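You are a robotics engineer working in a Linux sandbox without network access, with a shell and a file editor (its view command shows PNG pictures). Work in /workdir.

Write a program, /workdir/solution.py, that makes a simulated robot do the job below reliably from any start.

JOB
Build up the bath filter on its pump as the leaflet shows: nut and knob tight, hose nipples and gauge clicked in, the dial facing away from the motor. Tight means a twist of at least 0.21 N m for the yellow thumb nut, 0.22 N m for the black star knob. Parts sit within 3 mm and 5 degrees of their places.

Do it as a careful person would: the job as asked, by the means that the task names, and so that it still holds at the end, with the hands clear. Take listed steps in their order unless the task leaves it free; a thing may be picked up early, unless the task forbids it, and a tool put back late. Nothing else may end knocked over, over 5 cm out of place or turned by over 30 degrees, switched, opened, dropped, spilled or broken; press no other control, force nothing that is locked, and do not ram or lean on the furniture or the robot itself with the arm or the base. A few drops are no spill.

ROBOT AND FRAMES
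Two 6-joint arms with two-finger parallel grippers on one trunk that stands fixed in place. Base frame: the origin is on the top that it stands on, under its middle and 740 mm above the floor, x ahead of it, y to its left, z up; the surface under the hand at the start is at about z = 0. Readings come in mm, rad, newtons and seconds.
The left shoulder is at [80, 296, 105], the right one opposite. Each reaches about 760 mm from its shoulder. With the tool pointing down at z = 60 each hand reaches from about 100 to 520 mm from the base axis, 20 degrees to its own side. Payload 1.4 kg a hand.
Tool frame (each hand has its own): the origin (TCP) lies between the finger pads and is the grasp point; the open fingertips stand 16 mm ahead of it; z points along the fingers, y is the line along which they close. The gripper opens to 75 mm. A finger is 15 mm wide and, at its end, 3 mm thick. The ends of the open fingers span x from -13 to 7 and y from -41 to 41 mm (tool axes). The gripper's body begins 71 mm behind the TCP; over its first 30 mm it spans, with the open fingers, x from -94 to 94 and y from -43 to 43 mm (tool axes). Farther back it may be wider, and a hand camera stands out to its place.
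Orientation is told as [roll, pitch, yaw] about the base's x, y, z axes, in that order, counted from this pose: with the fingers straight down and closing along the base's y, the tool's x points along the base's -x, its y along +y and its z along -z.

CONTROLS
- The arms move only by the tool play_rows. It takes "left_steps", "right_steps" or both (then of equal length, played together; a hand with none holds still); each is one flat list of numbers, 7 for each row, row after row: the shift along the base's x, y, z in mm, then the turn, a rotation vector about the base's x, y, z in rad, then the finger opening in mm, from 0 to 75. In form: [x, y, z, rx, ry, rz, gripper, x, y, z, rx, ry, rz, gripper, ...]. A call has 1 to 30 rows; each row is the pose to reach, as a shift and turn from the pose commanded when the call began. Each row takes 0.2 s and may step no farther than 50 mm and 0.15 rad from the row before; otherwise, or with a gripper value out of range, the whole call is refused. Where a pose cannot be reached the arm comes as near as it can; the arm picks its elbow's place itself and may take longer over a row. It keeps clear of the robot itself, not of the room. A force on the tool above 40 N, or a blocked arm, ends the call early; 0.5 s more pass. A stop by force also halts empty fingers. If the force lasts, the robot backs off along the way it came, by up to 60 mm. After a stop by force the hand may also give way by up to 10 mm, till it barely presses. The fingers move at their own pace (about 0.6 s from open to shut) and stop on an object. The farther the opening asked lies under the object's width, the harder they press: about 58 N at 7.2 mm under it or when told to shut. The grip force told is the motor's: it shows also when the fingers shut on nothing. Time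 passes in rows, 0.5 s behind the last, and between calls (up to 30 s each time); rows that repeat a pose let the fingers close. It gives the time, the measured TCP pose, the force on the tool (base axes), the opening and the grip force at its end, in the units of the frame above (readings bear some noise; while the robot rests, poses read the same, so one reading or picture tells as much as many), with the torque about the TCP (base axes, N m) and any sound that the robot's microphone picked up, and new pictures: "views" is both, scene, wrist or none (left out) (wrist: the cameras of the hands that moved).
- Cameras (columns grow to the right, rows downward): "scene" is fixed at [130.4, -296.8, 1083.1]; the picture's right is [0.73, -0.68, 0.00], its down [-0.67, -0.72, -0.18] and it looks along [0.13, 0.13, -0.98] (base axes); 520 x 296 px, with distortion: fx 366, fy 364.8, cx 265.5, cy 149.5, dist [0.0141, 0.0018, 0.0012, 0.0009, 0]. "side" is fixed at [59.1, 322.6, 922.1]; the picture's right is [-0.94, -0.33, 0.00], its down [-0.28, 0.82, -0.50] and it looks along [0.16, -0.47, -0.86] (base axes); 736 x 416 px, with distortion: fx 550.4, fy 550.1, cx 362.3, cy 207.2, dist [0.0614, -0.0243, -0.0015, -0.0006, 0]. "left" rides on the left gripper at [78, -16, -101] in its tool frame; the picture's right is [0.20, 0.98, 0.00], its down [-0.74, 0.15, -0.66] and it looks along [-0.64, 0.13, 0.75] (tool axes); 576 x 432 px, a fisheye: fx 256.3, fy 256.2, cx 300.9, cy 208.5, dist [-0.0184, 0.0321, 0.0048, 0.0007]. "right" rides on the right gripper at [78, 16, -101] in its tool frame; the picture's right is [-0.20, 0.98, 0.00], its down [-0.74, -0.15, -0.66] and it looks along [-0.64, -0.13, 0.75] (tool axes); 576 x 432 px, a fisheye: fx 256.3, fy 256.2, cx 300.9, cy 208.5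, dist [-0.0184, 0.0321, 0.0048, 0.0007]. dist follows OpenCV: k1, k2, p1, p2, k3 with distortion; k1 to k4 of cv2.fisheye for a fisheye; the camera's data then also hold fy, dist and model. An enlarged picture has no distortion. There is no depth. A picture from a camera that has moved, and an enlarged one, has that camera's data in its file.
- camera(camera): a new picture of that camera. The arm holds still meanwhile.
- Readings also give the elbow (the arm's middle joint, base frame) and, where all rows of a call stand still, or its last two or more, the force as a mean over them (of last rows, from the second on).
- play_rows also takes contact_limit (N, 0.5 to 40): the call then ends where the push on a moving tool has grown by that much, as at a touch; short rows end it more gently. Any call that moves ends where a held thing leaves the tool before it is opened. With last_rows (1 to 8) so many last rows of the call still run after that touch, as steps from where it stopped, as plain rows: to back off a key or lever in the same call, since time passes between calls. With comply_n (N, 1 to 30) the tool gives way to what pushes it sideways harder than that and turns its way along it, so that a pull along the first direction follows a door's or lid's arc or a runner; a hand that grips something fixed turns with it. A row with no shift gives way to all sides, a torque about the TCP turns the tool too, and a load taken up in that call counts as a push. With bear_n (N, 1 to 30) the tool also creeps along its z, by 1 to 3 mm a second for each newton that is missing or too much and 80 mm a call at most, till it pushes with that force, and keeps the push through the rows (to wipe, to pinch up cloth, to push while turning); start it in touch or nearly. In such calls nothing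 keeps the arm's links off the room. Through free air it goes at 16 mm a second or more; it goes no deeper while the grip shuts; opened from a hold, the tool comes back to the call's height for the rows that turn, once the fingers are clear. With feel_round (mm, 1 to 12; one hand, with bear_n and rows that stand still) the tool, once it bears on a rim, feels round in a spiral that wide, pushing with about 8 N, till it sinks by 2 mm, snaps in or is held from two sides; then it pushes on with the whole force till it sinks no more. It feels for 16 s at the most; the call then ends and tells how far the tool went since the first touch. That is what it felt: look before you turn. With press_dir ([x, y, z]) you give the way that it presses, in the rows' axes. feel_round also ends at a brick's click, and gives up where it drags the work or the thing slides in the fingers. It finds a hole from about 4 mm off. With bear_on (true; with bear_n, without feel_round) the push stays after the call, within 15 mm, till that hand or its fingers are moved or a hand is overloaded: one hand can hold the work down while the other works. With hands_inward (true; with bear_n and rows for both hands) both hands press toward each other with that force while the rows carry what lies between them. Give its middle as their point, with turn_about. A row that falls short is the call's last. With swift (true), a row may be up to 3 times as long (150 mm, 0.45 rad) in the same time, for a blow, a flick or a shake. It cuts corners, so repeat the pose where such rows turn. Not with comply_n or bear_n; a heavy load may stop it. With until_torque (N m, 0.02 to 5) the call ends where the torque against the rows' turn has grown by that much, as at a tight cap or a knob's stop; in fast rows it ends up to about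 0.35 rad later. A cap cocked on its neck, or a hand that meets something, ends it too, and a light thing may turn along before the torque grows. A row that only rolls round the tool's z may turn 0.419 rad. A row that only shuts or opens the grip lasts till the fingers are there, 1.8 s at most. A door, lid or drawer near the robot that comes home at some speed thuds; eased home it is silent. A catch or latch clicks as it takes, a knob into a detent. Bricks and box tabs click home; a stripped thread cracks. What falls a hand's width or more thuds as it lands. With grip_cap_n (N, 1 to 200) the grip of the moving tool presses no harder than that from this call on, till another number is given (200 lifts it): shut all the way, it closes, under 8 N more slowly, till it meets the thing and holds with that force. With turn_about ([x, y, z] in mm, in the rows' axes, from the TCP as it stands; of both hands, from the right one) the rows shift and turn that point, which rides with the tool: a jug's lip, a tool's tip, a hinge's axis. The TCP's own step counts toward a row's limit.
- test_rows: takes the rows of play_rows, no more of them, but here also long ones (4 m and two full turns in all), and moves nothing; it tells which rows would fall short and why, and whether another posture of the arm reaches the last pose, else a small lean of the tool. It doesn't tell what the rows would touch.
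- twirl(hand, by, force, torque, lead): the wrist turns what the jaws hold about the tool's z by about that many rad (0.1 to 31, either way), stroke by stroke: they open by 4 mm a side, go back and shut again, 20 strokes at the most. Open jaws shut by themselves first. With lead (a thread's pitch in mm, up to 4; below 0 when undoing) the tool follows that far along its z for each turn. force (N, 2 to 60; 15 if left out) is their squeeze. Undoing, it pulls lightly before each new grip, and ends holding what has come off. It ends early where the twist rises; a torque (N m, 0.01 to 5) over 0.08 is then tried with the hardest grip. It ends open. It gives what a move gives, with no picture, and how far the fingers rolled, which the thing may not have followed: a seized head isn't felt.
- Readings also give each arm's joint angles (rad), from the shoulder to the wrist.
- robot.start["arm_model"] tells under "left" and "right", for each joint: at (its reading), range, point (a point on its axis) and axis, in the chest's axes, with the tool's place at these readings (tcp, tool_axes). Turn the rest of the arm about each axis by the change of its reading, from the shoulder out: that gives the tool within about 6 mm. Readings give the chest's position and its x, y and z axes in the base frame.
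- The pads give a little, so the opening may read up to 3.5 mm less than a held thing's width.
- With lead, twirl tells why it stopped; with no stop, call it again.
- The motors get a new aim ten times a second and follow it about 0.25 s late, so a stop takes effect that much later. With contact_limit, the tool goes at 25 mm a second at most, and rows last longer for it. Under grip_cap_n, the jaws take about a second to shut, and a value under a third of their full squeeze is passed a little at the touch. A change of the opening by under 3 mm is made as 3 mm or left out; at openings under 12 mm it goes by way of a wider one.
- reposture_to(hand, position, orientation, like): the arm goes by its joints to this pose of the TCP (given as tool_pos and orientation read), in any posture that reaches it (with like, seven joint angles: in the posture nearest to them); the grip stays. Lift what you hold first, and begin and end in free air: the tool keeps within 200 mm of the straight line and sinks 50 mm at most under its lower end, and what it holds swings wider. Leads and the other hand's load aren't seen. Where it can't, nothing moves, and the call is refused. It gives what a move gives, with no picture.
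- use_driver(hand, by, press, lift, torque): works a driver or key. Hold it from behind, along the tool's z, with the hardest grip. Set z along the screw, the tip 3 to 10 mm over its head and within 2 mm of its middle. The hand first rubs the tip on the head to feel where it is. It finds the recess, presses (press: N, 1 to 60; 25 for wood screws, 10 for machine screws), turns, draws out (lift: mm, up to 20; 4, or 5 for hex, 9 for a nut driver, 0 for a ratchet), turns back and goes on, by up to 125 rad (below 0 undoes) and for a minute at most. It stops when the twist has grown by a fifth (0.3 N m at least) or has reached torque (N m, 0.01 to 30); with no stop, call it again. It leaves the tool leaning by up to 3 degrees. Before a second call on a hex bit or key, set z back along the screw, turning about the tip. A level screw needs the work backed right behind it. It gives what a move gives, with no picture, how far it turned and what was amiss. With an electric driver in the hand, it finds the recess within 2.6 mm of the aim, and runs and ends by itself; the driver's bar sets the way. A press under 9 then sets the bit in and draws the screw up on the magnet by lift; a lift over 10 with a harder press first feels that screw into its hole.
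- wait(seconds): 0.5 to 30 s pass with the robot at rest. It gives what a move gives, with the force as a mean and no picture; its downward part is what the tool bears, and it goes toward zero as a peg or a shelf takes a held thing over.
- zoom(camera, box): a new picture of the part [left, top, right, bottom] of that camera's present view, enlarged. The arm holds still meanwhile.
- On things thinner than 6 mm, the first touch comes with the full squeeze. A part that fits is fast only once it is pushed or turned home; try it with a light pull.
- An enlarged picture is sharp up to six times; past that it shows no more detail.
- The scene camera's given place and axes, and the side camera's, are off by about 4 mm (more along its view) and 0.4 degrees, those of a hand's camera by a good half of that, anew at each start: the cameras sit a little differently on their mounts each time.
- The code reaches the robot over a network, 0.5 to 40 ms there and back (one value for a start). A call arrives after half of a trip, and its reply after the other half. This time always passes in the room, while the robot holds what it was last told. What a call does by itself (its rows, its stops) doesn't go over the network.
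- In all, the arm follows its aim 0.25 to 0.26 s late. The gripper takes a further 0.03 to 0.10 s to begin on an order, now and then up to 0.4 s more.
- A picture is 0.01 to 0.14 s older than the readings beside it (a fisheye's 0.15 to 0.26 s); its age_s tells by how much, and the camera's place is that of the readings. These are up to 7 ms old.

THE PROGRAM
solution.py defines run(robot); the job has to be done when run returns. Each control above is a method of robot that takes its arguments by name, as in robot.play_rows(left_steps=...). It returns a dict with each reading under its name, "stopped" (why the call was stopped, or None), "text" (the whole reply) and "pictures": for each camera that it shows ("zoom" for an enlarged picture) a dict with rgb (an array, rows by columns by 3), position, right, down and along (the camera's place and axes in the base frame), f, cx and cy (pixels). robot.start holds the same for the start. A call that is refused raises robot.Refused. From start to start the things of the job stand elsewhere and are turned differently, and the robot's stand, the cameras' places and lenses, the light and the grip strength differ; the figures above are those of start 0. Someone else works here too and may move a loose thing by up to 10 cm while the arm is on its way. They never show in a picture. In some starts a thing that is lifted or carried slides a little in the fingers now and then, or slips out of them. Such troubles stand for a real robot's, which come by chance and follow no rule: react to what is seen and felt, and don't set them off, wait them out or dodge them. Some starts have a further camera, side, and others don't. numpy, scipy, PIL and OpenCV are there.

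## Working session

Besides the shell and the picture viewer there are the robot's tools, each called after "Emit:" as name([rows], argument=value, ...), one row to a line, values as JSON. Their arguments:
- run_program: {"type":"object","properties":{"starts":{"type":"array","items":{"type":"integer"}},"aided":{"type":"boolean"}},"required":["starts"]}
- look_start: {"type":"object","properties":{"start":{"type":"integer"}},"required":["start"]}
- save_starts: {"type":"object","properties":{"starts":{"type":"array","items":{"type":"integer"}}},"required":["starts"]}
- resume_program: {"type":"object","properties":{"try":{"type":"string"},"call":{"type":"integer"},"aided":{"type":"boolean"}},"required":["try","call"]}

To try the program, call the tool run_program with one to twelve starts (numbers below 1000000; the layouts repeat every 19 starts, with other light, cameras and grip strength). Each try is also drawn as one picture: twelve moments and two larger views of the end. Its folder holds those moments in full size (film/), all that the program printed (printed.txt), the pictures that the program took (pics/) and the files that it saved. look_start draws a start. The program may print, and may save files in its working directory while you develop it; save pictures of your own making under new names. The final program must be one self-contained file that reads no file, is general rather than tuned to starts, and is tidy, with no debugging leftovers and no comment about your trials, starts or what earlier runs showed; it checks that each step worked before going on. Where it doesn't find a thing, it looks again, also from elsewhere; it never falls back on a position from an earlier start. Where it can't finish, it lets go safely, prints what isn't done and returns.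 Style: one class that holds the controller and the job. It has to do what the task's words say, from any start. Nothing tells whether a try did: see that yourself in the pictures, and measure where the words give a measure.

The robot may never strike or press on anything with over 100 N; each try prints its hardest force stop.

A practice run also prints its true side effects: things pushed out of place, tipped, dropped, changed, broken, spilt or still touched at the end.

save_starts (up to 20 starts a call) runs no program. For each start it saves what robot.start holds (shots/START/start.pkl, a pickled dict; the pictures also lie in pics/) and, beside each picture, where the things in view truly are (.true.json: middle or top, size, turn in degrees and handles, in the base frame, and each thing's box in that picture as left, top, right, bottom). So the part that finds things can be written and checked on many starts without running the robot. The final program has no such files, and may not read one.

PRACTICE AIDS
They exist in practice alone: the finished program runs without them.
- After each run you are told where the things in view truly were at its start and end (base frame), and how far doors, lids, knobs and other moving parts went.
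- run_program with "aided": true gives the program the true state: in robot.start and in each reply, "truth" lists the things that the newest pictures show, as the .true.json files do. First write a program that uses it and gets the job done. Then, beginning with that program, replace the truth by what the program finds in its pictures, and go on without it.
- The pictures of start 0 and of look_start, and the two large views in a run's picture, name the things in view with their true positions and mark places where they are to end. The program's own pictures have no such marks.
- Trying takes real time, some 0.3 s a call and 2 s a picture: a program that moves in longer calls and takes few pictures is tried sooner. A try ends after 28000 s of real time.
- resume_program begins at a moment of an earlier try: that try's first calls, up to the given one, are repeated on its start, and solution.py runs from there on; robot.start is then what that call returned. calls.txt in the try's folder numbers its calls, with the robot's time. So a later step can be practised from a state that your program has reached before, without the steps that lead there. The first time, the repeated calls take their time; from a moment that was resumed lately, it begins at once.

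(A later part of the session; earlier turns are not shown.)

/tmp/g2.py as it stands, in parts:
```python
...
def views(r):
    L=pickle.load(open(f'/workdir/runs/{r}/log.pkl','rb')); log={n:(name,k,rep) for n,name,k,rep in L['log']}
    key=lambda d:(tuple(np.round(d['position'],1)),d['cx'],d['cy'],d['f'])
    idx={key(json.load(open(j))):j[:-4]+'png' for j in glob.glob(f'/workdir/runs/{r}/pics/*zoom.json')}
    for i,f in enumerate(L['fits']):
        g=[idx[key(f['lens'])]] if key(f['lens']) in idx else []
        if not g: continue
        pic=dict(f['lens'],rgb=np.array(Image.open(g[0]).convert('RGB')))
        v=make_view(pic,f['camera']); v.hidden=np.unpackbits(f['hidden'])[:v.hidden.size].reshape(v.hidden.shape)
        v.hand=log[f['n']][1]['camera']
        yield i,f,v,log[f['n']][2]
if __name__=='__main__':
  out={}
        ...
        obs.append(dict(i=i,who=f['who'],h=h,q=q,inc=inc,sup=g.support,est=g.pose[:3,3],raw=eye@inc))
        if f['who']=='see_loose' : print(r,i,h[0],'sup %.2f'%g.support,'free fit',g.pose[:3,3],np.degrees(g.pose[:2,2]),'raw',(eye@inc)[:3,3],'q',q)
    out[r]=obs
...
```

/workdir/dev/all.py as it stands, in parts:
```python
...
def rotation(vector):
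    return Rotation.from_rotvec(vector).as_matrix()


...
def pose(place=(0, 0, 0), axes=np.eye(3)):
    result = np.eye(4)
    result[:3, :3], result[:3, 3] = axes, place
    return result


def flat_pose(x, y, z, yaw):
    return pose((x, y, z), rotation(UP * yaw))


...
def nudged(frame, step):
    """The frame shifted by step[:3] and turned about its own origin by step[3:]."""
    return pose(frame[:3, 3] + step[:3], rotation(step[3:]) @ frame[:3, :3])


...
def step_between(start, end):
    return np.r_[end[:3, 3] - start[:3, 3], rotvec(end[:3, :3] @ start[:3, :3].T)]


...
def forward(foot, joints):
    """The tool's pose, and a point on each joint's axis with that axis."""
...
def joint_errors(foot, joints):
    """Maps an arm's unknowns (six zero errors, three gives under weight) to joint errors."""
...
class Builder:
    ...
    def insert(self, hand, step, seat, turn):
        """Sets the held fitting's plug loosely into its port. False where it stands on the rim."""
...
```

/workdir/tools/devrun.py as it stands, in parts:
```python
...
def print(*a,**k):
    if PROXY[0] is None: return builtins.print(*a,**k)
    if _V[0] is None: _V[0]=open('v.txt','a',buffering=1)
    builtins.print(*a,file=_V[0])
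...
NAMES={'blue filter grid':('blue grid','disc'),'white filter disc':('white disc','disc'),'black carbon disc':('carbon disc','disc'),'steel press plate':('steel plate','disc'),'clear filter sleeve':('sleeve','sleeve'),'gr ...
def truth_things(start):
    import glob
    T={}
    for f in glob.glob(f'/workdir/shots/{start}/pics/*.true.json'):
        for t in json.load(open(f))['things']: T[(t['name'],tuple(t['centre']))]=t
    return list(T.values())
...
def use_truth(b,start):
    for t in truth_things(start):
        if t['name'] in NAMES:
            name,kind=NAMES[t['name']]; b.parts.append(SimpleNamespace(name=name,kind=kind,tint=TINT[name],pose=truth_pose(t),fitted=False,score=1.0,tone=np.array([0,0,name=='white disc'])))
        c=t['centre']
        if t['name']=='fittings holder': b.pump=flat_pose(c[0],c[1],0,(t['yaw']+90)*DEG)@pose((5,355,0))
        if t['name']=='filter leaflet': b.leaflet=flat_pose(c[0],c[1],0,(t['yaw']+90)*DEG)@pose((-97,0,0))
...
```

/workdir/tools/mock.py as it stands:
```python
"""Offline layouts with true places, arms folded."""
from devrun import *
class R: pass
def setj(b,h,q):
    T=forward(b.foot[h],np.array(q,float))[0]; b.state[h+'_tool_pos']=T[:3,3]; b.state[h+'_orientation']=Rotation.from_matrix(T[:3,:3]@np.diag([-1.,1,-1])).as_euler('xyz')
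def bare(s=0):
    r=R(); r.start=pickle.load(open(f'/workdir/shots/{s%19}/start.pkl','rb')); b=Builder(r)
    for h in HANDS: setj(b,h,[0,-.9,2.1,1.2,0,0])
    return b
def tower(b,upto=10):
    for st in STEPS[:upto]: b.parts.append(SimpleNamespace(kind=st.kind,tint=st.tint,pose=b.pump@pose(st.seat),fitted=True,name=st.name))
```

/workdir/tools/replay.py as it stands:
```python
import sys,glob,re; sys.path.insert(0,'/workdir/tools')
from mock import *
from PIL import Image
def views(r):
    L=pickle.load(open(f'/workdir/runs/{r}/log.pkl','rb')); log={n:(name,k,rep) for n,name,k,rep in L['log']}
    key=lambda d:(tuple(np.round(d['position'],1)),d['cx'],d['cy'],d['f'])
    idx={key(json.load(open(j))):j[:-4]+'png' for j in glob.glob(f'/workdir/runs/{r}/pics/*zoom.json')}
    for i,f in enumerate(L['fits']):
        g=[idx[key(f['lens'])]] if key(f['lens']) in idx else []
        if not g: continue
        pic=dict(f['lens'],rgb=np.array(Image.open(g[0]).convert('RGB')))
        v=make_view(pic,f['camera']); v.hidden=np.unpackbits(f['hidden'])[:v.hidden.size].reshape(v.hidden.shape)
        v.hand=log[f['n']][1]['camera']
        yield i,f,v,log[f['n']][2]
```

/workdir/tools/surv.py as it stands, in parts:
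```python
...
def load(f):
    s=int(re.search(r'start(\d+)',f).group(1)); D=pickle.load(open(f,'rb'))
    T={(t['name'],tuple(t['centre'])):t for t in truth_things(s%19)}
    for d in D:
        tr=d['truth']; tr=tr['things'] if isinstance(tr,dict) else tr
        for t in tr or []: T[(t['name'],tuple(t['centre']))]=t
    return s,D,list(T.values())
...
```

```bash
cd /workdir; python3 - <<'E'
s=open('/tmp/g2.py').read()
s=s.replace("log={n:(name,k,rep) for n,name,k,rep in L['log']}","log={}; st={}\n    for n,name,k,rep in L['log']: st=st|rep; log[n]=(name,k,st)")
s=s.replace("if f['who']=='see_loose' : print","if 0: print")
open('/tmp/g2.py','w').write(s)
open('/workdir/tools/replay.py','w').write(s[:s.index("if __name__")])
E
cat > /tmp/g3.py <<'E'
import sys; sys.path.insert(0,'/workdir/tools')
from mock import *
from scipy.optimize import least_squares
O=pickle.load(open('/tmp/obs.pkl','rb'))
def model(b,h,q,p):
    foot=b.foot[h]; dq=joint_errors(foot,q)@p[:9]
    T=forward(foot,q+dq+p[21:27]*np.sin(q)+p[27:33]*(np.cos(q)-1))[0]
    T=pose(foot+p[18:21],rotation(np.r_[p[15:17],0]))@pose(-foot)@T
    return T@nudged(b.mount[h],p[9:15])
for r,obs in O.items():
    s=int(r.split('start')[1]); b=bare(s); use_truth(b,s)
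    if b.pump is None: b.pump=flat_pose(233,150,0,0)
    TT=np.array([t['centre'][:2] for t in truth_things(s) if t['name'] in NAMES],float)
    h=max(HANDS,key=lambda h:sum(o['h']==h for o in obs)); obs=[o for o in obs if o['h']==h]
    seenq=[]; ob=[]
    for o in obs:
        if all(np.abs(o['q']-q).max()>0.03 for q in seenq): seenq.append(o['q']); ob.append(o)
    for name,extra in(('now',{}),('tilt',{15:.03,16:.03}),('tilt+shift',{15:.03,16:.03,18:5,19:5,20:5}),('sin',{k:.03 for k in range(21,33)}),('shift',{18:5,19:5,20:5})):
        sd=np.r_[[.022]*6,.002,.002,.008,[2.2]*3,[.005]*3,[1e-7]*18]
        for k,v in extra.items(): sd[k]=v
        def res(x,show=False):
            p=x*sd; R=[];Z=[]
            for o in ob:
                P=model(b,h,o['q'],p)@o['inc']
                if o['who']=='see_pump': e=step_between(b.pump,P); R+=list(e/[.7,.7,.7,.003,.003,.003]); Z.append(('p',e))
                else:
                    d=np.linalg.norm(TT-P[:2,3],axis=1); xy=P[:2,3]-TT[d.argmin()] if d.min()<14 and o['i'] not in range(45,52) else np.zeros(2)
                    e=np.r_[xy,P[2,3],-P[1,2],P[0,2],0]; R+=list(e/[1,1,1,.012,.012,1]); Z.append(('d',e))
            return Z if show else np.r_[R,x]
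        f=least_squares(res,np.zeros(33),loss='soft_l1',f_scale=2,max_nfev=12); Z=res(f.x,True); p=f.x*sd
        rms=lambda w:np.sqrt(np.mean([np.r_[e[:3],np.degrees(e[3:])]**2 for k,e in Z if k==w],0))
        print(r,name,len(ob),'cost %.0f'%f.cost,'pump',rms('p'),'disc',rms('d')[:5],'| tilt',np.degrees(p[15:17]),'shift',p[18:21],'sag',np.degrees(p[6:9]))
E
export OMP_NUM_THREADS=1 OPENBLAS_NUM_THREADS=1; python3 /tmp/g2.py 022_start11 022_start14 022_start16; python3 /tmp/g3.py | cut -c10-
```

```text
11 now 23 cost 72 pump [0.33 0.73 0.53 0.07 0.06 0.1 ] disc [1.74 1.1  2.23 0.74 0.55] | tilt [-0. -0.] shift [0. 0. 0.] sag [ 0.07 -0.    0.07]
11 tilt 23 cost 32 pump [0.32 0.68 0.39 0.09 0.08 0.11] disc [1.42 0.66 0.41 0.2  0.09] | tilt [ 0.12 -1.42] shift [-0. -0.  0.] sag [ 0.01  0.03 -0.05]
11 tilt+shift 23 cost 9 pump [0.23 0.31 0.2  0.05 0.03 0.11] disc [0.46 0.22 0.19 0.04 0.06] | tilt [ 0.27 -1.44] shift [ 8.6  -1.29 -1.31] sag [0.05 0.01 0.22]
11 sin 23 cost 42 pump [0.36 0.45 0.42 0.12 0.06 0.07] disc [1.18 0.36 1.58 0.36 0.68] | tilt [ 0. -0.] shift [-0. -0. -0.] sag [0.03 0.04 0.1 ]
11 shift 23 cost 46 pump [0.29 0.32 0.42 0.08 0.04 0.1 ] disc [0.47 0.4  2.12 0.55 0.65] | tilt [-0. -0.] shift [ 8.7   0.79 -0.57] sag [ 0.11 -0.02  0.29]
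14 now 8 cost 57 pump [0.58 1.24 0.19 0.11 0.14 0.11] disc [1.22 4.76 3.76 0.84 0.36] | tilt [-0. -0.] shift [ 0. -0. -0.] sag [ 0.07  0.04 -0.08]
14 tilt 8 cost 50 pump [0.7  1.24 0.26 0.11 0.12 0.11] disc [0.97 4.54 1.07 0.63 0.48] | tilt [ 0.28 -1.16] shift [-0. -0. -0.] sag [-0.01  0.05 -0.22]
14 tilt+shift 8 cost 16 pump [0.3  0.5  0.22 0.03 0.06 0.09] disc [0.73 0.33 0.3  0.17 0.15] | tilt [ 0.08 -1.33] shift [15.55 -2.06 -2.48] sag [0.02 0.01 0.13]
14 sin 8 cost 34 pump [0.82 0.99 0.17 0.09 0.15 0.12] disc [0.9  1.87 0.92 0.43 0.44] | tilt [ 0. -0.] shift [-0. -0.  0.] sag [ 0.05 -0.11 -0.26]
14 shift 8 cost 29 pump [0.29 0.55 0.25 0.03 0.09 0.1 ] disc [1.22 0.73 3.51 0.39 0.61] | tilt [-0. -0.] shift [14.25  0.06 -1.94] sag [ 0.13 -0.01  0.21]
16 now 29 cost 140 pump [0.81 0.74 0.64 0.09 0.21 0.12] disc [2.77 2.39 1.31 0.93 0.54] | tilt [-0. -0.] shift [0. 0. 0.] sag [-0.07  0.12  0.16]
16 tilt 29 cost 133 pump [0.82 0.7  0.77 0.09 0.21 0.12] disc [2.61 2.43 1.22 0.69 0.56] | tilt [-0.33 -0.23] shift [ 0.  0. -0.] sag [-0.13  0.14  0.13]
16 tilt+shift 29 cost 22 pump [0.39 0.3  0.49 0.06 0.12 0.1 ] disc [0.52 0.35 0.57 0.17 0.2 ] | tilt [ 0.02 -1.  ] shift [ 7.46  1.93 -1.56] sag [0.03 0.06 0.05]
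16 sin 29 cost 55 pump [0.37 0.35 0.51 0.07 0.16 0.11] disc [1.04 0.66 0.96 0.8  0.5 ] | tilt [-0. -0.] shift [ 0.  0. -0.] sag [0.06 0.12 0.21]
16 shift 29 cost 47 pump [0.45 0.36 0.5  0.11 0.15 0.12] disc [0.49 0.57 1.05 0.67 0.53] | tilt [ 0. -0.] shift [ 6.28  1.23 -1.97] sag [-0.01  0.07  0.15]
```

```bash
cd /workdir; ls; wc -l dev/p*.py tools/*.py
```

```text
dev
pics
runs
shots
solution.py
start0
tools
view
   173 dev/p1_math.py
   250 dev/p2_vision.py
   150 dev/p3_shapes.py
   132 dev/p4_kinds.py
   138 dev/p4b_find.py
   391 dev/p5_builder.py
    99 dev/p6_plan.py
   162 dev/p7_survey.py
   214 dev/p8_handle.py
    66 dev/p9_job.py
    44 tools/base.py
   118 tools/devrun.py
    38 tools/exp.py
    43 tools/fit0.py
    45 tools/kin.py
    13 tools/lib.py
    11 tools/mock.py
    18 tools/montage.py
    15 tools/replay.py
    36 tools/shapefit.py
    24 tools/surv.py
    15 tools/views.py
    42 tools/vis0.py
  2237 total
```

```bash
cd /workdir; cat dev/p1_math.py dev/p2_vision.py
```

```text
"""Builds up the bath filter on its pump, as the leaflet shows.

Lengths are in mm and angles in rad. A pose is a 4 x 4 matrix in the base frame.
"""
from types import SimpleNamespace

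import cv2
import numpy as np
from scipy import ndimage
from scipy.sparse.csgraph import dijkstra
from scipy.spatial.transform import Rotation

DEG = np.pi / 180
UP = np.array([0.0, 0.0, 1.0])
HANDS = ("left", "right")
PLAN_STEP = 1.5


# Poses

def rotation(vector):
    return Rotation.from_rotvec(vector).as_matrix()


def rotvec(matrix):
    return Rotation.from_matrix(matrix).as_rotvec()


def pose(place=(0, 0, 0), axes=np.eye(3)):
    result = np.eye(4)
    result[:3, :3], result[:3, 3] = axes, place
    return result


def flat_pose(x, y, z, yaw):
    return pose((x, y, z), rotation(UP * yaw))


def invert(frame):
    return pose(-frame[:3, :3].T @ frame[:3, 3], frame[:3, :3].T)


def carry(frame, points):
    return np.asarray(points, float) @ frame[:3, :3].T + frame[:3, 3]


def nudged(frame, step):
    """The frame shifted by step[:3] and turned about its own origin by step[3:]."""
    return pose(frame[:3, 3] + step[:3], rotation(step[3:]) @ frame[:3, :3])


def shifted(frame, shift):
    return pose(frame[:3, 3] + shift, frame[:3, :3])


def swung(frame, about, turn):
    """The frame turned by a rotation vector about a point."""
    spin = rotation(turn)
    return pose(about + spin @ (frame[:3, 3] - about), spin @ frame[:3, :3])


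def step_between(start, end):
    return np.r_[end[:3, 3] - start[:3, 3], rotvec(end[:3, :3] @ start[:3, :3].T)]


def lever(arm):
    """Maps a small step of a body to the step of its point that lies `arm` away."""
    result = np.eye(6)
    result[:3, 3:] = np.cross(np.eye(3), arm).T
    return result


def both(axes):
    return np.kron(np.eye(2), axes)


def unit(vector):
    return vector / (np.linalg.norm(vector, axis=-1, keepdims=True) + 1e-12)


def bearing(vector):
    return np.arctan2(vector[1], vector[0])


def heading(yaw):
    return np.array([np.cos(yaw), np.sin(yaw), 0.0])


def wrapped(angle, period=2 * np.pi):
    return (angle + period / 2) % period - period / 2


def tool_axes(yaw, lean):
    """Fingers closing level, leaning from straight down toward the heading `yaw`."""
    return rotation(UP * yaw) @ rotation([0, -lean, 0]) @ np.diag([-1.0, 1.0, -1.0])


# The arm: swing, shoulder, elbow, wrist pitch, wrist yaw and roll

SHOULDER = (20.0, 105.0)
UPPER_ARM = 264.0
FOREARM = (245.0, 60.0)
WRIST_LINK = 74.05
WRIST_TO_TCP = np.array([44.07, 0.0, 166.3])
LEVEL_TOOL = np.array([[0.0, 0, 1], [0, 1, 0], [-1, 0, 0]])
JOINT_RANGE = np.array([[-2.58, 2.58], [-1.535, 2.05], [0.04, 3.05], [-1.535, 1.535],
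                        [-1.535, 1.535], [-2.055, 2.055]])


def forward(foot, joints):
    """The tool's pose, and a point on each joint's axis with that axis."""
    swing, shoulder, elbow, pitch, yaw, roll = joints
    out, side = heading(swing), heading(swing + np.pi / 2)
    slope = shoulder + elbow - np.pi / 2
    points = [foot, foot + SHOULDER[0] * out + SHOULDER[1] * UP]
    points.append(points[1] + UPPER_ARM * (np.sin(shoulder) * out + np.cos(shoulder) * UP))
    points.append(points[2] + FOREARM[0] * (np.cos(slope) * out - np.sin(slope) * UP)
                  + FOREARM[1] * (np.sin(slope) * out + np.cos(slope) * UP))
    ahead = np.cos(slope + pitch) * out - np.sin(slope + pitch) * UP
    above = np.sin(slope + pitch) * out + np.cos(slope + pitch) * UP
    wrist = points[3] + WRIST_LINK * ahead
    along = np.cos(yaw) * ahead - np.sin(yaw) * side
    across = np.sin(yaw) * ahead + np.cos(yaw) * side
    axes = np.array([np.sin(roll) * across - np.cos(roll) * above,
                     np.cos(roll) * across + np.sin(roll) * above, along]).T
    return (pose(wrist + axes @ WRIST_TO_TCP, axes), np.array(points + [wrist, wrist]),
            np.array([UP, side, side, side, -above, along]))


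def inverse(foot, tool):
    """The joint angles for a pose of the tool; None beyond the arm's length."""
    wrist = tool[:3, 3] - tool[:3, :3] @ WRIST_TO_TCP - foot
    swing = bearing(wrist)
    out, side = heading(swing), heading(swing + np.pi / 2)
    along = tool[:3, 2]
    dip = np.arctan2(-along[2], along @ out)
    yaw = -np.arcsin(np.clip(along @ side, -1, 1))
    above = np.sin(dip) * out + np.cos(dip) * UP
    roll = np.arctan2(tool[:3, 1] @ above, -tool[:3, 0] @ above)
    reach = wrist @ out - SHOULDER[0] - WRIST_LINK * np.cos(dip)
    rise = wrist[2] - SHOULDER[1] + WRIST_LINK * np.sin(dip)
    forearm = np.hypot(*FOREARM)
    cosine = (reach ** 2 + rise ** 2 - UPPER_ARM ** 2 - forearm ** 2) / (2 * UPPER_ARM * forearm)
    if abs(cosine) > 0.995:
        return None
    bend = np.arccos(cosine)
    shoulder = np.arctan2(reach, rise) - np.arctan2(forearm * np.sin(bend), UPPER_ARM + forearm * cosine)
    elbow = bend + np.arctan2(FOREARM[1], FOREARM[0])
    return np.array([swing, shoulder, elbow, dip - (shoulder + elbow - np.pi / 2), yaw, roll])


def joint_room(joints):
    """How far the joints stay from their limits; below 0 where the pose is out of reach."""
    if joints is None:
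        return -1.0
    return min((joints - JOINT_RANGE[:, 0]).min(), (JOINT_RANGE[:, 1] - joints).min())


def joint_errors(foot, joints):
    """Maps an arm's unknowns (six zero errors, three gives under weight) to joint errors."""
    tool, points, axes = forward(foot, joints)
    centres = np.array([points[1:3].mean(0), points[2:4].mean(0), points[4], points[4] + 70 * tool[:3, 2]])
    weights = np.array([15.0, 10.0, 8.0, 7.0])
    result = np.c_[np.eye(6), np.zeros((6, 3))]
    for k in range(3):
        arms = np.cross(centres[k:] - points[k + 1], -UP) @ axes[k + 1]
        result[k + 1, 6 + k] = weights[k:] @ arms / 1000
    return result


def jacobian(foot, joints, point):
    _, points, axes = forward(foot, joints)
    return np.vstack([np.cross(axes, point - points).T, axes.T])


# Cameras

def camera_pose(picture):
    u, _, vt = np.linalg.svd(np.array([picture["right"], picture["down"], picture["along"]], float).T)
    return pose(picture["position"], u @ vt)


def project(lens, camera, points):
    """Pixels of points in the base frame; points behind the camera land far outside."""
    x, y, z = carry(invert(camera), np.atleast_2d(points)).T
    if lens.get("model") == "fisheye":
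        radius = np.hypot(x, y) + 1e-9
        angle = np.arctan2(radius, z)
        gain = angle * np.polyval(np.r_[lens["dist"][::-1], 1], np.minimum(angle, 1.4) ** 2) / radius
        x, y = x * gain, y * gain
    else:
        x, y = np.clip([x, y] / np.maximum(z, 1.0), -8, 8)
        if lens.get("model") == "radial":
            k1, k2, p1, p2, k3 = lens["dist"]
            r2 = np.minimum(x * x + y * y, 1.5)
            gain = 1 + k1 * r2 + k2 * r2 ** 2 + k3 * r2 ** 3
            x, y = (x * gain + 2 * p1 * x * y + p2 * (r2 + 2 * x * x),
                    y * gain + 2 * p2 * x * y + p1 * (r2 + 2 * y * y))
    return np.c_[lens["f"] * x + lens["cx"], lens.get("fy", lens["f"]) * y + lens["cy"]]


def sample(image, pixels):
    pixels = np.asarray(pixels, np.float32)
    grid = pixels if pixels.ndim == 3 else pixels[None]
    values = cv2.remap(image, grid[..., 0], grid[..., 1], cv2.INTER_LINEAR, borderMode=cv2.BORDER_REPLICATE)
    return values if pixels.ndim == 3 else values[0]


def within(image, pixels, margin=2):
    limit = np.array(image.shape[1::-1]) - 1 - margin
    return ((pixels >= margin) & (pixels <= limit)).all(-1)


def tones(rgb, blur=1.0):
    """Log brightness and two log colour ratios: edges in them hardly depend on the light."""
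    r, g, b = np.log(cv2.GaussianBlur(rgb.astype(np.float32), (0, 0), blur) + 20).transpose(2, 0, 1)
    return np.dstack([(r + g + b) / 3, 1.2 * (r - b), 1.2 * (g - (r + b) / 2)])


# Shapes. A piece is a turned profile of (height, radius), with a bore of the same form or with lobes.

def piece(profile, frame=np.eye(4), bore=(), lobes=0, depth=0.0, clear=False):
    return SimpleNamespace(profile=np.array(profile, float), frame=frame, bore=np.array(bore, float),
                           lobes=lobes, depth=depth, clear=clear)


def bevelled(low, high, radius, bevel):
    return [(low, radius - bevel), (low + abs(bevel), radius), (high - abs(bevel), radius), (high, radius - bevel)]


def ring(centre, radius, count, lobes=0, depth=0.0):
    """Points of a level ring with their tangents."""
    angle = (np.arange(count) + 0.5) * 2 * np.pi / count
    curve = [(radius + depth * np.cos(lobes * a))[:, None] * np.c_[np.cos(a), np.sin(a), 0 * a]
             for a in (angle, angle + 1e-3)]
    return np.c_[curve[0] + centre, unit(curve[1] - curve[0])]


def line(start, end, count):
    start, end = np.array(start, float), np.array(end, float)
    share = (np.arange(count)[:, None] + 0.5) / count
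    return np.c_[start + share * (end - start), np.tile(unit(end - start), (count, 1))]


def moved_edges(frame, edges):
    return np.c_[carry(frame, edges[:, :3]), edges[:, 3:] @ frame[:3, :3].T]


def inside(pieces, points):
    result = np.zeros(points.shape[:-1], bool)
    for part in pieces:
        if not part.clear:
            x, y, z = np.moveaxis(carry(invert(part.frame), points), -1, 0)
            wall = np.interp(z, *part.profile.T) + part.depth * np.cos(part.lobes * np.arctan2(y, x))
            radius = np.hypot(x, y)
            hole = np.interp(z, *part.bore.T) + 0.05 if len(part.bore) else -1
            result |= ((z > part.profile[0, 0] + 0.05) & (z < part.profile[-1, 0] - 0.05)
                       & (radius < wall - 0.05) & (radius > hole))
    return result


def outline(pieces, eye):
    """The edges of a shape that are seen from `eye`, all in the shape's frame."""
    edges = []
    for part in pieces:
        own = []
        seen_from = carry(invert(part.frame), eye)
        for height, radius in part.profile:
            own.append(ring(UP * height, radius, int(16 + 2 * radius), part.lobes, part.depth))
        own += [ring(UP * height, radius, int(16 + 2 * radius)) for height, radius in part.bore]
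        for (low, r0), (high, r1) in zip(part.profile[:-1], part.profile[1:]):
            if high - low > 2.5 and not part.lobes:
                taper = (r1 - r0) / (high - low)
                cosine = (r0 + taper * (seen_from[2] - low)) / (np.hypot(*seen_from[:2]) + 1e-9)
                if abs(cosine) < 0.95:
                    for sign in (-1, 1):
                        out = heading(bearing(seen_from) + sign * np.arccos(cosine))
                        own.append(line(r0 * out + low * UP, r1 * out + high * UP, int(2 + (high - low) / 2)))
        edges.append(moved_edges(part.frame, np.vstack(own)))
    edges = np.vstack(edges)
    sight = unit(eye - edges[:, :3])
    rays = edges[:, None, :3] + sight[:, None] * np.geomspace(0.4, 70, 26)[:, None]
    return edges[~inside(pieces, rays).any(1)]


def hull_points(pieces):
    """Points that span each piece."""
    return [carry(part.frame, np.vstack([ring(UP * height, radius + part.depth, 16)[:, :3]
                                         for height, radius in part.profile])) for part in pieces]


# Fitting a shape to the edges in a picture

def cover(view, solids, margin=1.5):
    """Marks as hidden what the convex solids (points in the base frame) cover in the view."""
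    for points in solids:
        depth = carry(invert(view.camera), points)[:, 2]
        if depth.max() < 5:
            continue
        pixels = project(view.lens, view.camera, points[depth >= 5])
        hull = cv2.convexHull(np.round(pixels).astype(np.int32))
        cv2.fillConvexPoly(view.hidden, hull, 1)
        width = 2 * margin * view.lens["f"] / max(np.median(depth), 60)
        cv2.polylines(view.hidden, [hull], True, 1, int(width + 2))


def seen_edges(view, edges_of, frame):
    """A shape's visible edge points: in the base frame, as pixels, and their normals there."""
    edges = moved_edges(frame, edges_of(carry(invert(frame), view.camera[:3, 3])))
    pixels = project(view.lens, view.camera, edges[:, :3])
    along = unit(project(view.lens, view.camera, edges[:, :3] + 0.05 * edges[:, 3:]) - pixels)
    keep = within(view.hidden, pixels, 4) & (sample(view.hidden, pixels) == 0)
    return edges[keep, :3], pixels[keep], np.c_[along[:, 1], -along[:, 0]][keep]


def nearest_edges(view, pixels, normals, reach):
    """How far along each normal the best edge lies, and how distinct it is (0 to 1)."""
    steps = np.arange(-reach - 2, reach + 2.01, max(0.5, reach / 14))
    along = np.c_[-normals[:, 1], normals[:, 0]]
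    scan = pixels[:, None] + steps[:, None] * normals[:, None]
    profile = sum(sample(view.tones, scan + side * along[:, None]) for side in (-2, 0, 2)) / 3
    slope = np.linalg.norm(np.gradient(profile, steps, axis=1), axis=2)
    peak = (slope >= np.roll(slope, 1, 1)) & (slope >= np.roll(slope, -1, 1))
    merit = peak * np.minimum(slope, 0.03 + 0.3 * slope) * np.exp(-0.5 * (steps / (0.7 * reach + 0.5)) ** 2)
    best = merit[:, 1:-1].argmax(1) + 1
    before, top, after = (slope[np.arange(len(best)), best + k] for k in (-1, 0, 1))
    fine = np.clip(0.5 * (before - after) / np.minimum(before - 2 * top + after, -1e-9), -1, 1)
    return steps[best] + fine * (steps[1] - steps[0]), np.clip(top / view.grain - 1, 0, 2) / 2


def best_shift(view, pixels, normals, reach):
    """The shift in pixels at which most of the edge points fall on edges that run their way."""
    stride = max(1.0, reach / 24)
    if stride not in view.slopes:
        smooth = cv2.GaussianBlur(view.tones, (0, 0), 0.7 * stride)
        dy, dx = np.gradient(smooth, axis=(0, 1))
        view.slopes[stride] = np.dstack([(dx * dx).sum(2), (dx * dy).sum(2), (dy * dy).sum(2)]) * (1 + stride ** 2 / 2)
    span = np.arange(-reach, reach + 0.01, stride)
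    shifts = np.stack(np.meshgrid(span, span), -1).reshape(-1, 2)
    pick = np.linspace(0, len(pixels) - 1, min(len(pixels), 140)).astype(int)
    xx, xy, yy = np.moveaxis(sample(view.slopes[stride], shifts[:, None] + pixels[pick]), -1, 0)
    nx, ny = normals[pick].T
    across = xx * nx * nx + 2 * xy * nx * ny + yy * ny * ny
    merit = np.maximum(2 * across - xx - yy, 0)
    merit = (merit / (merit + 0.03 ** 2)).mean(1) * (1 - 0.1 * (shifts ** 2).sum(1) / reach ** 2)
    return shifts[merit.argmax()], merit.max()


def fit(view, edges_of, guess, spread, search=0.0, reach=2.5):
    """Fits a shape's pose to a view, from a guess with a 6 x 6 covariance.

    It first slides the outline by up to `search` mm and then follows edges within `reach` mm.
    """
    scale = view.lens["f"] / np.linalg.norm(guess[:3, 3] - view.camera[:3, 3])
    prior = np.linalg.inv(spread)
    result = SimpleNamespace(pose=guess, step=np.zeros(6), spread=spread, support=0.0, count=0, surprise=0.0)
    ranges = np.maximum(np.geomspace(reach, 0.4, 6) * scale, 1.5)
    for turn, span in enumerate(np.r_[[2.0] * bool(search), ranges]):
        points, pixels, normals = seen_edges(view, edges_of, result.pose)
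        if len(points) < 15:
            result.support = 0.0
            return result
        if search and turn == 0:
            offset = normals @ best_shift(view, pixels, normals, np.ceil(search * scale))[0]
            distinct = np.ones(len(points))
        else:
            offset, distinct = nearest_edges(view, pixels, normals, span)
        target = (pixels * normals).sum(1) + offset
        local = carry(invert(result.pose), points)
        noise = max(0.4, 0.08 * scale) * np.sqrt(max(len(points) / 40, 1))
        for again in range(3):
            points = carry(result.pose, local)
            miss = (project(view.lens, view.camera, points) * normals).sum(1) - target
            pull = np.stack([(project(view.lens, view.camera, points + 0.01 * axis) * normals).sum(1)
                             - target - miss for axis in np.eye(3)], 1) / 0.01
            slopes = np.c_[pull, np.cross(points - result.pose[:3, 3], pull)]
            width = np.inf if search and turn == 0 else max(span / (2 + again), 0.6)
            weight = distinct / (1 + (miss / width) ** 2) ** 2 / noise ** 2
            if search and turn == 0:
                weight = weight / 25
            information = slopes.T @ (weight[:, None] * slopes) + prior
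            result.step = result.step - np.linalg.solve(information, slopes.T @ (weight * miss) + prior @ result.step)
            result.pose = nudged(guess, result.step)
    result.spread = np.linalg.inv(information)
    result.count = len(points)
    result.support = float(np.mean(distinct * (np.abs(miss) < max(0.9, 0.25 * scale))))
    result.surprise = float(np.sqrt(result.step @ prior @ result.step))
    return result


def make_view(picture, camera):
    shades = tones(picture["rgb"])
    grain = np.median(np.linalg.norm(np.diff(shades, axis=1), axis=2))
    return SimpleNamespace(lens=picture, camera=camera, tones=shades, grain=float(np.clip(grain, 0.004, 0.012)),
                           hidden=np.zeros(shades.shape[:2], np.uint8), slopes={})


def plan_view(shots, low, high):
    """Joins pictures (with their camera poses) from one place into a view straight down on a piece of the bench."""
    eye = shots[0][1][:3, 3]
    camera = pose(eye, np.diag([1.0, -1.0, -1.0]))
    x, y = np.meshgrid(np.arange(low[0], high[0], PLAN_STEP), np.arange(high[1], low[1], -PLAN_STEP))
    rgb, hidden = np.zeros(x.shape + (3,), np.uint8), np.ones(x.shape, np.uint8)
    for picture, place in shots:
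        pixels = project(picture, place, np.c_[x.ravel(), y.ravel(), np.zeros(x.size)]).reshape(x.shape + (2,))
        shown = within(picture["rgb"], pixels, 0)
        rgb[shown], hidden[shown] = sample(picture["rgb"], pixels)[shown], 0
    view = make_view({"rgb": rgb, "f": eye[2] / PLAN_STEP, "cx": (eye[0] - low[0]) / PLAN_STEP,
                      "cy": (high[1] - eye[1]) / PLAN_STEP}, camera)
    view.hidden = cv2.dilate(hidden, np.ones((5, 5), np.uint8))
    return view


def unproject(view, pixel, height):
    """The point at that height which a pixel of a plan view shows."""
    lens, eye = view.lens, view.camera[:3, 3]
    return eye + np.array([pixel[0] - lens["cx"], lens["cy"] - pixel[1], -lens["f"]]) * (eye[2] - height) / lens["f"]


def peaks(score, least, apart, most=40):
    """The pixels at which a score is highest within its surroundings, the best first."""
    rows, columns = np.nonzero((score >= ndimage.maximum_filter(score, 2 * int(apart) + 1)) & (score > least))
    return np.c_[columns, rows][np.argsort(-score[rows, columns])[:most]]
```

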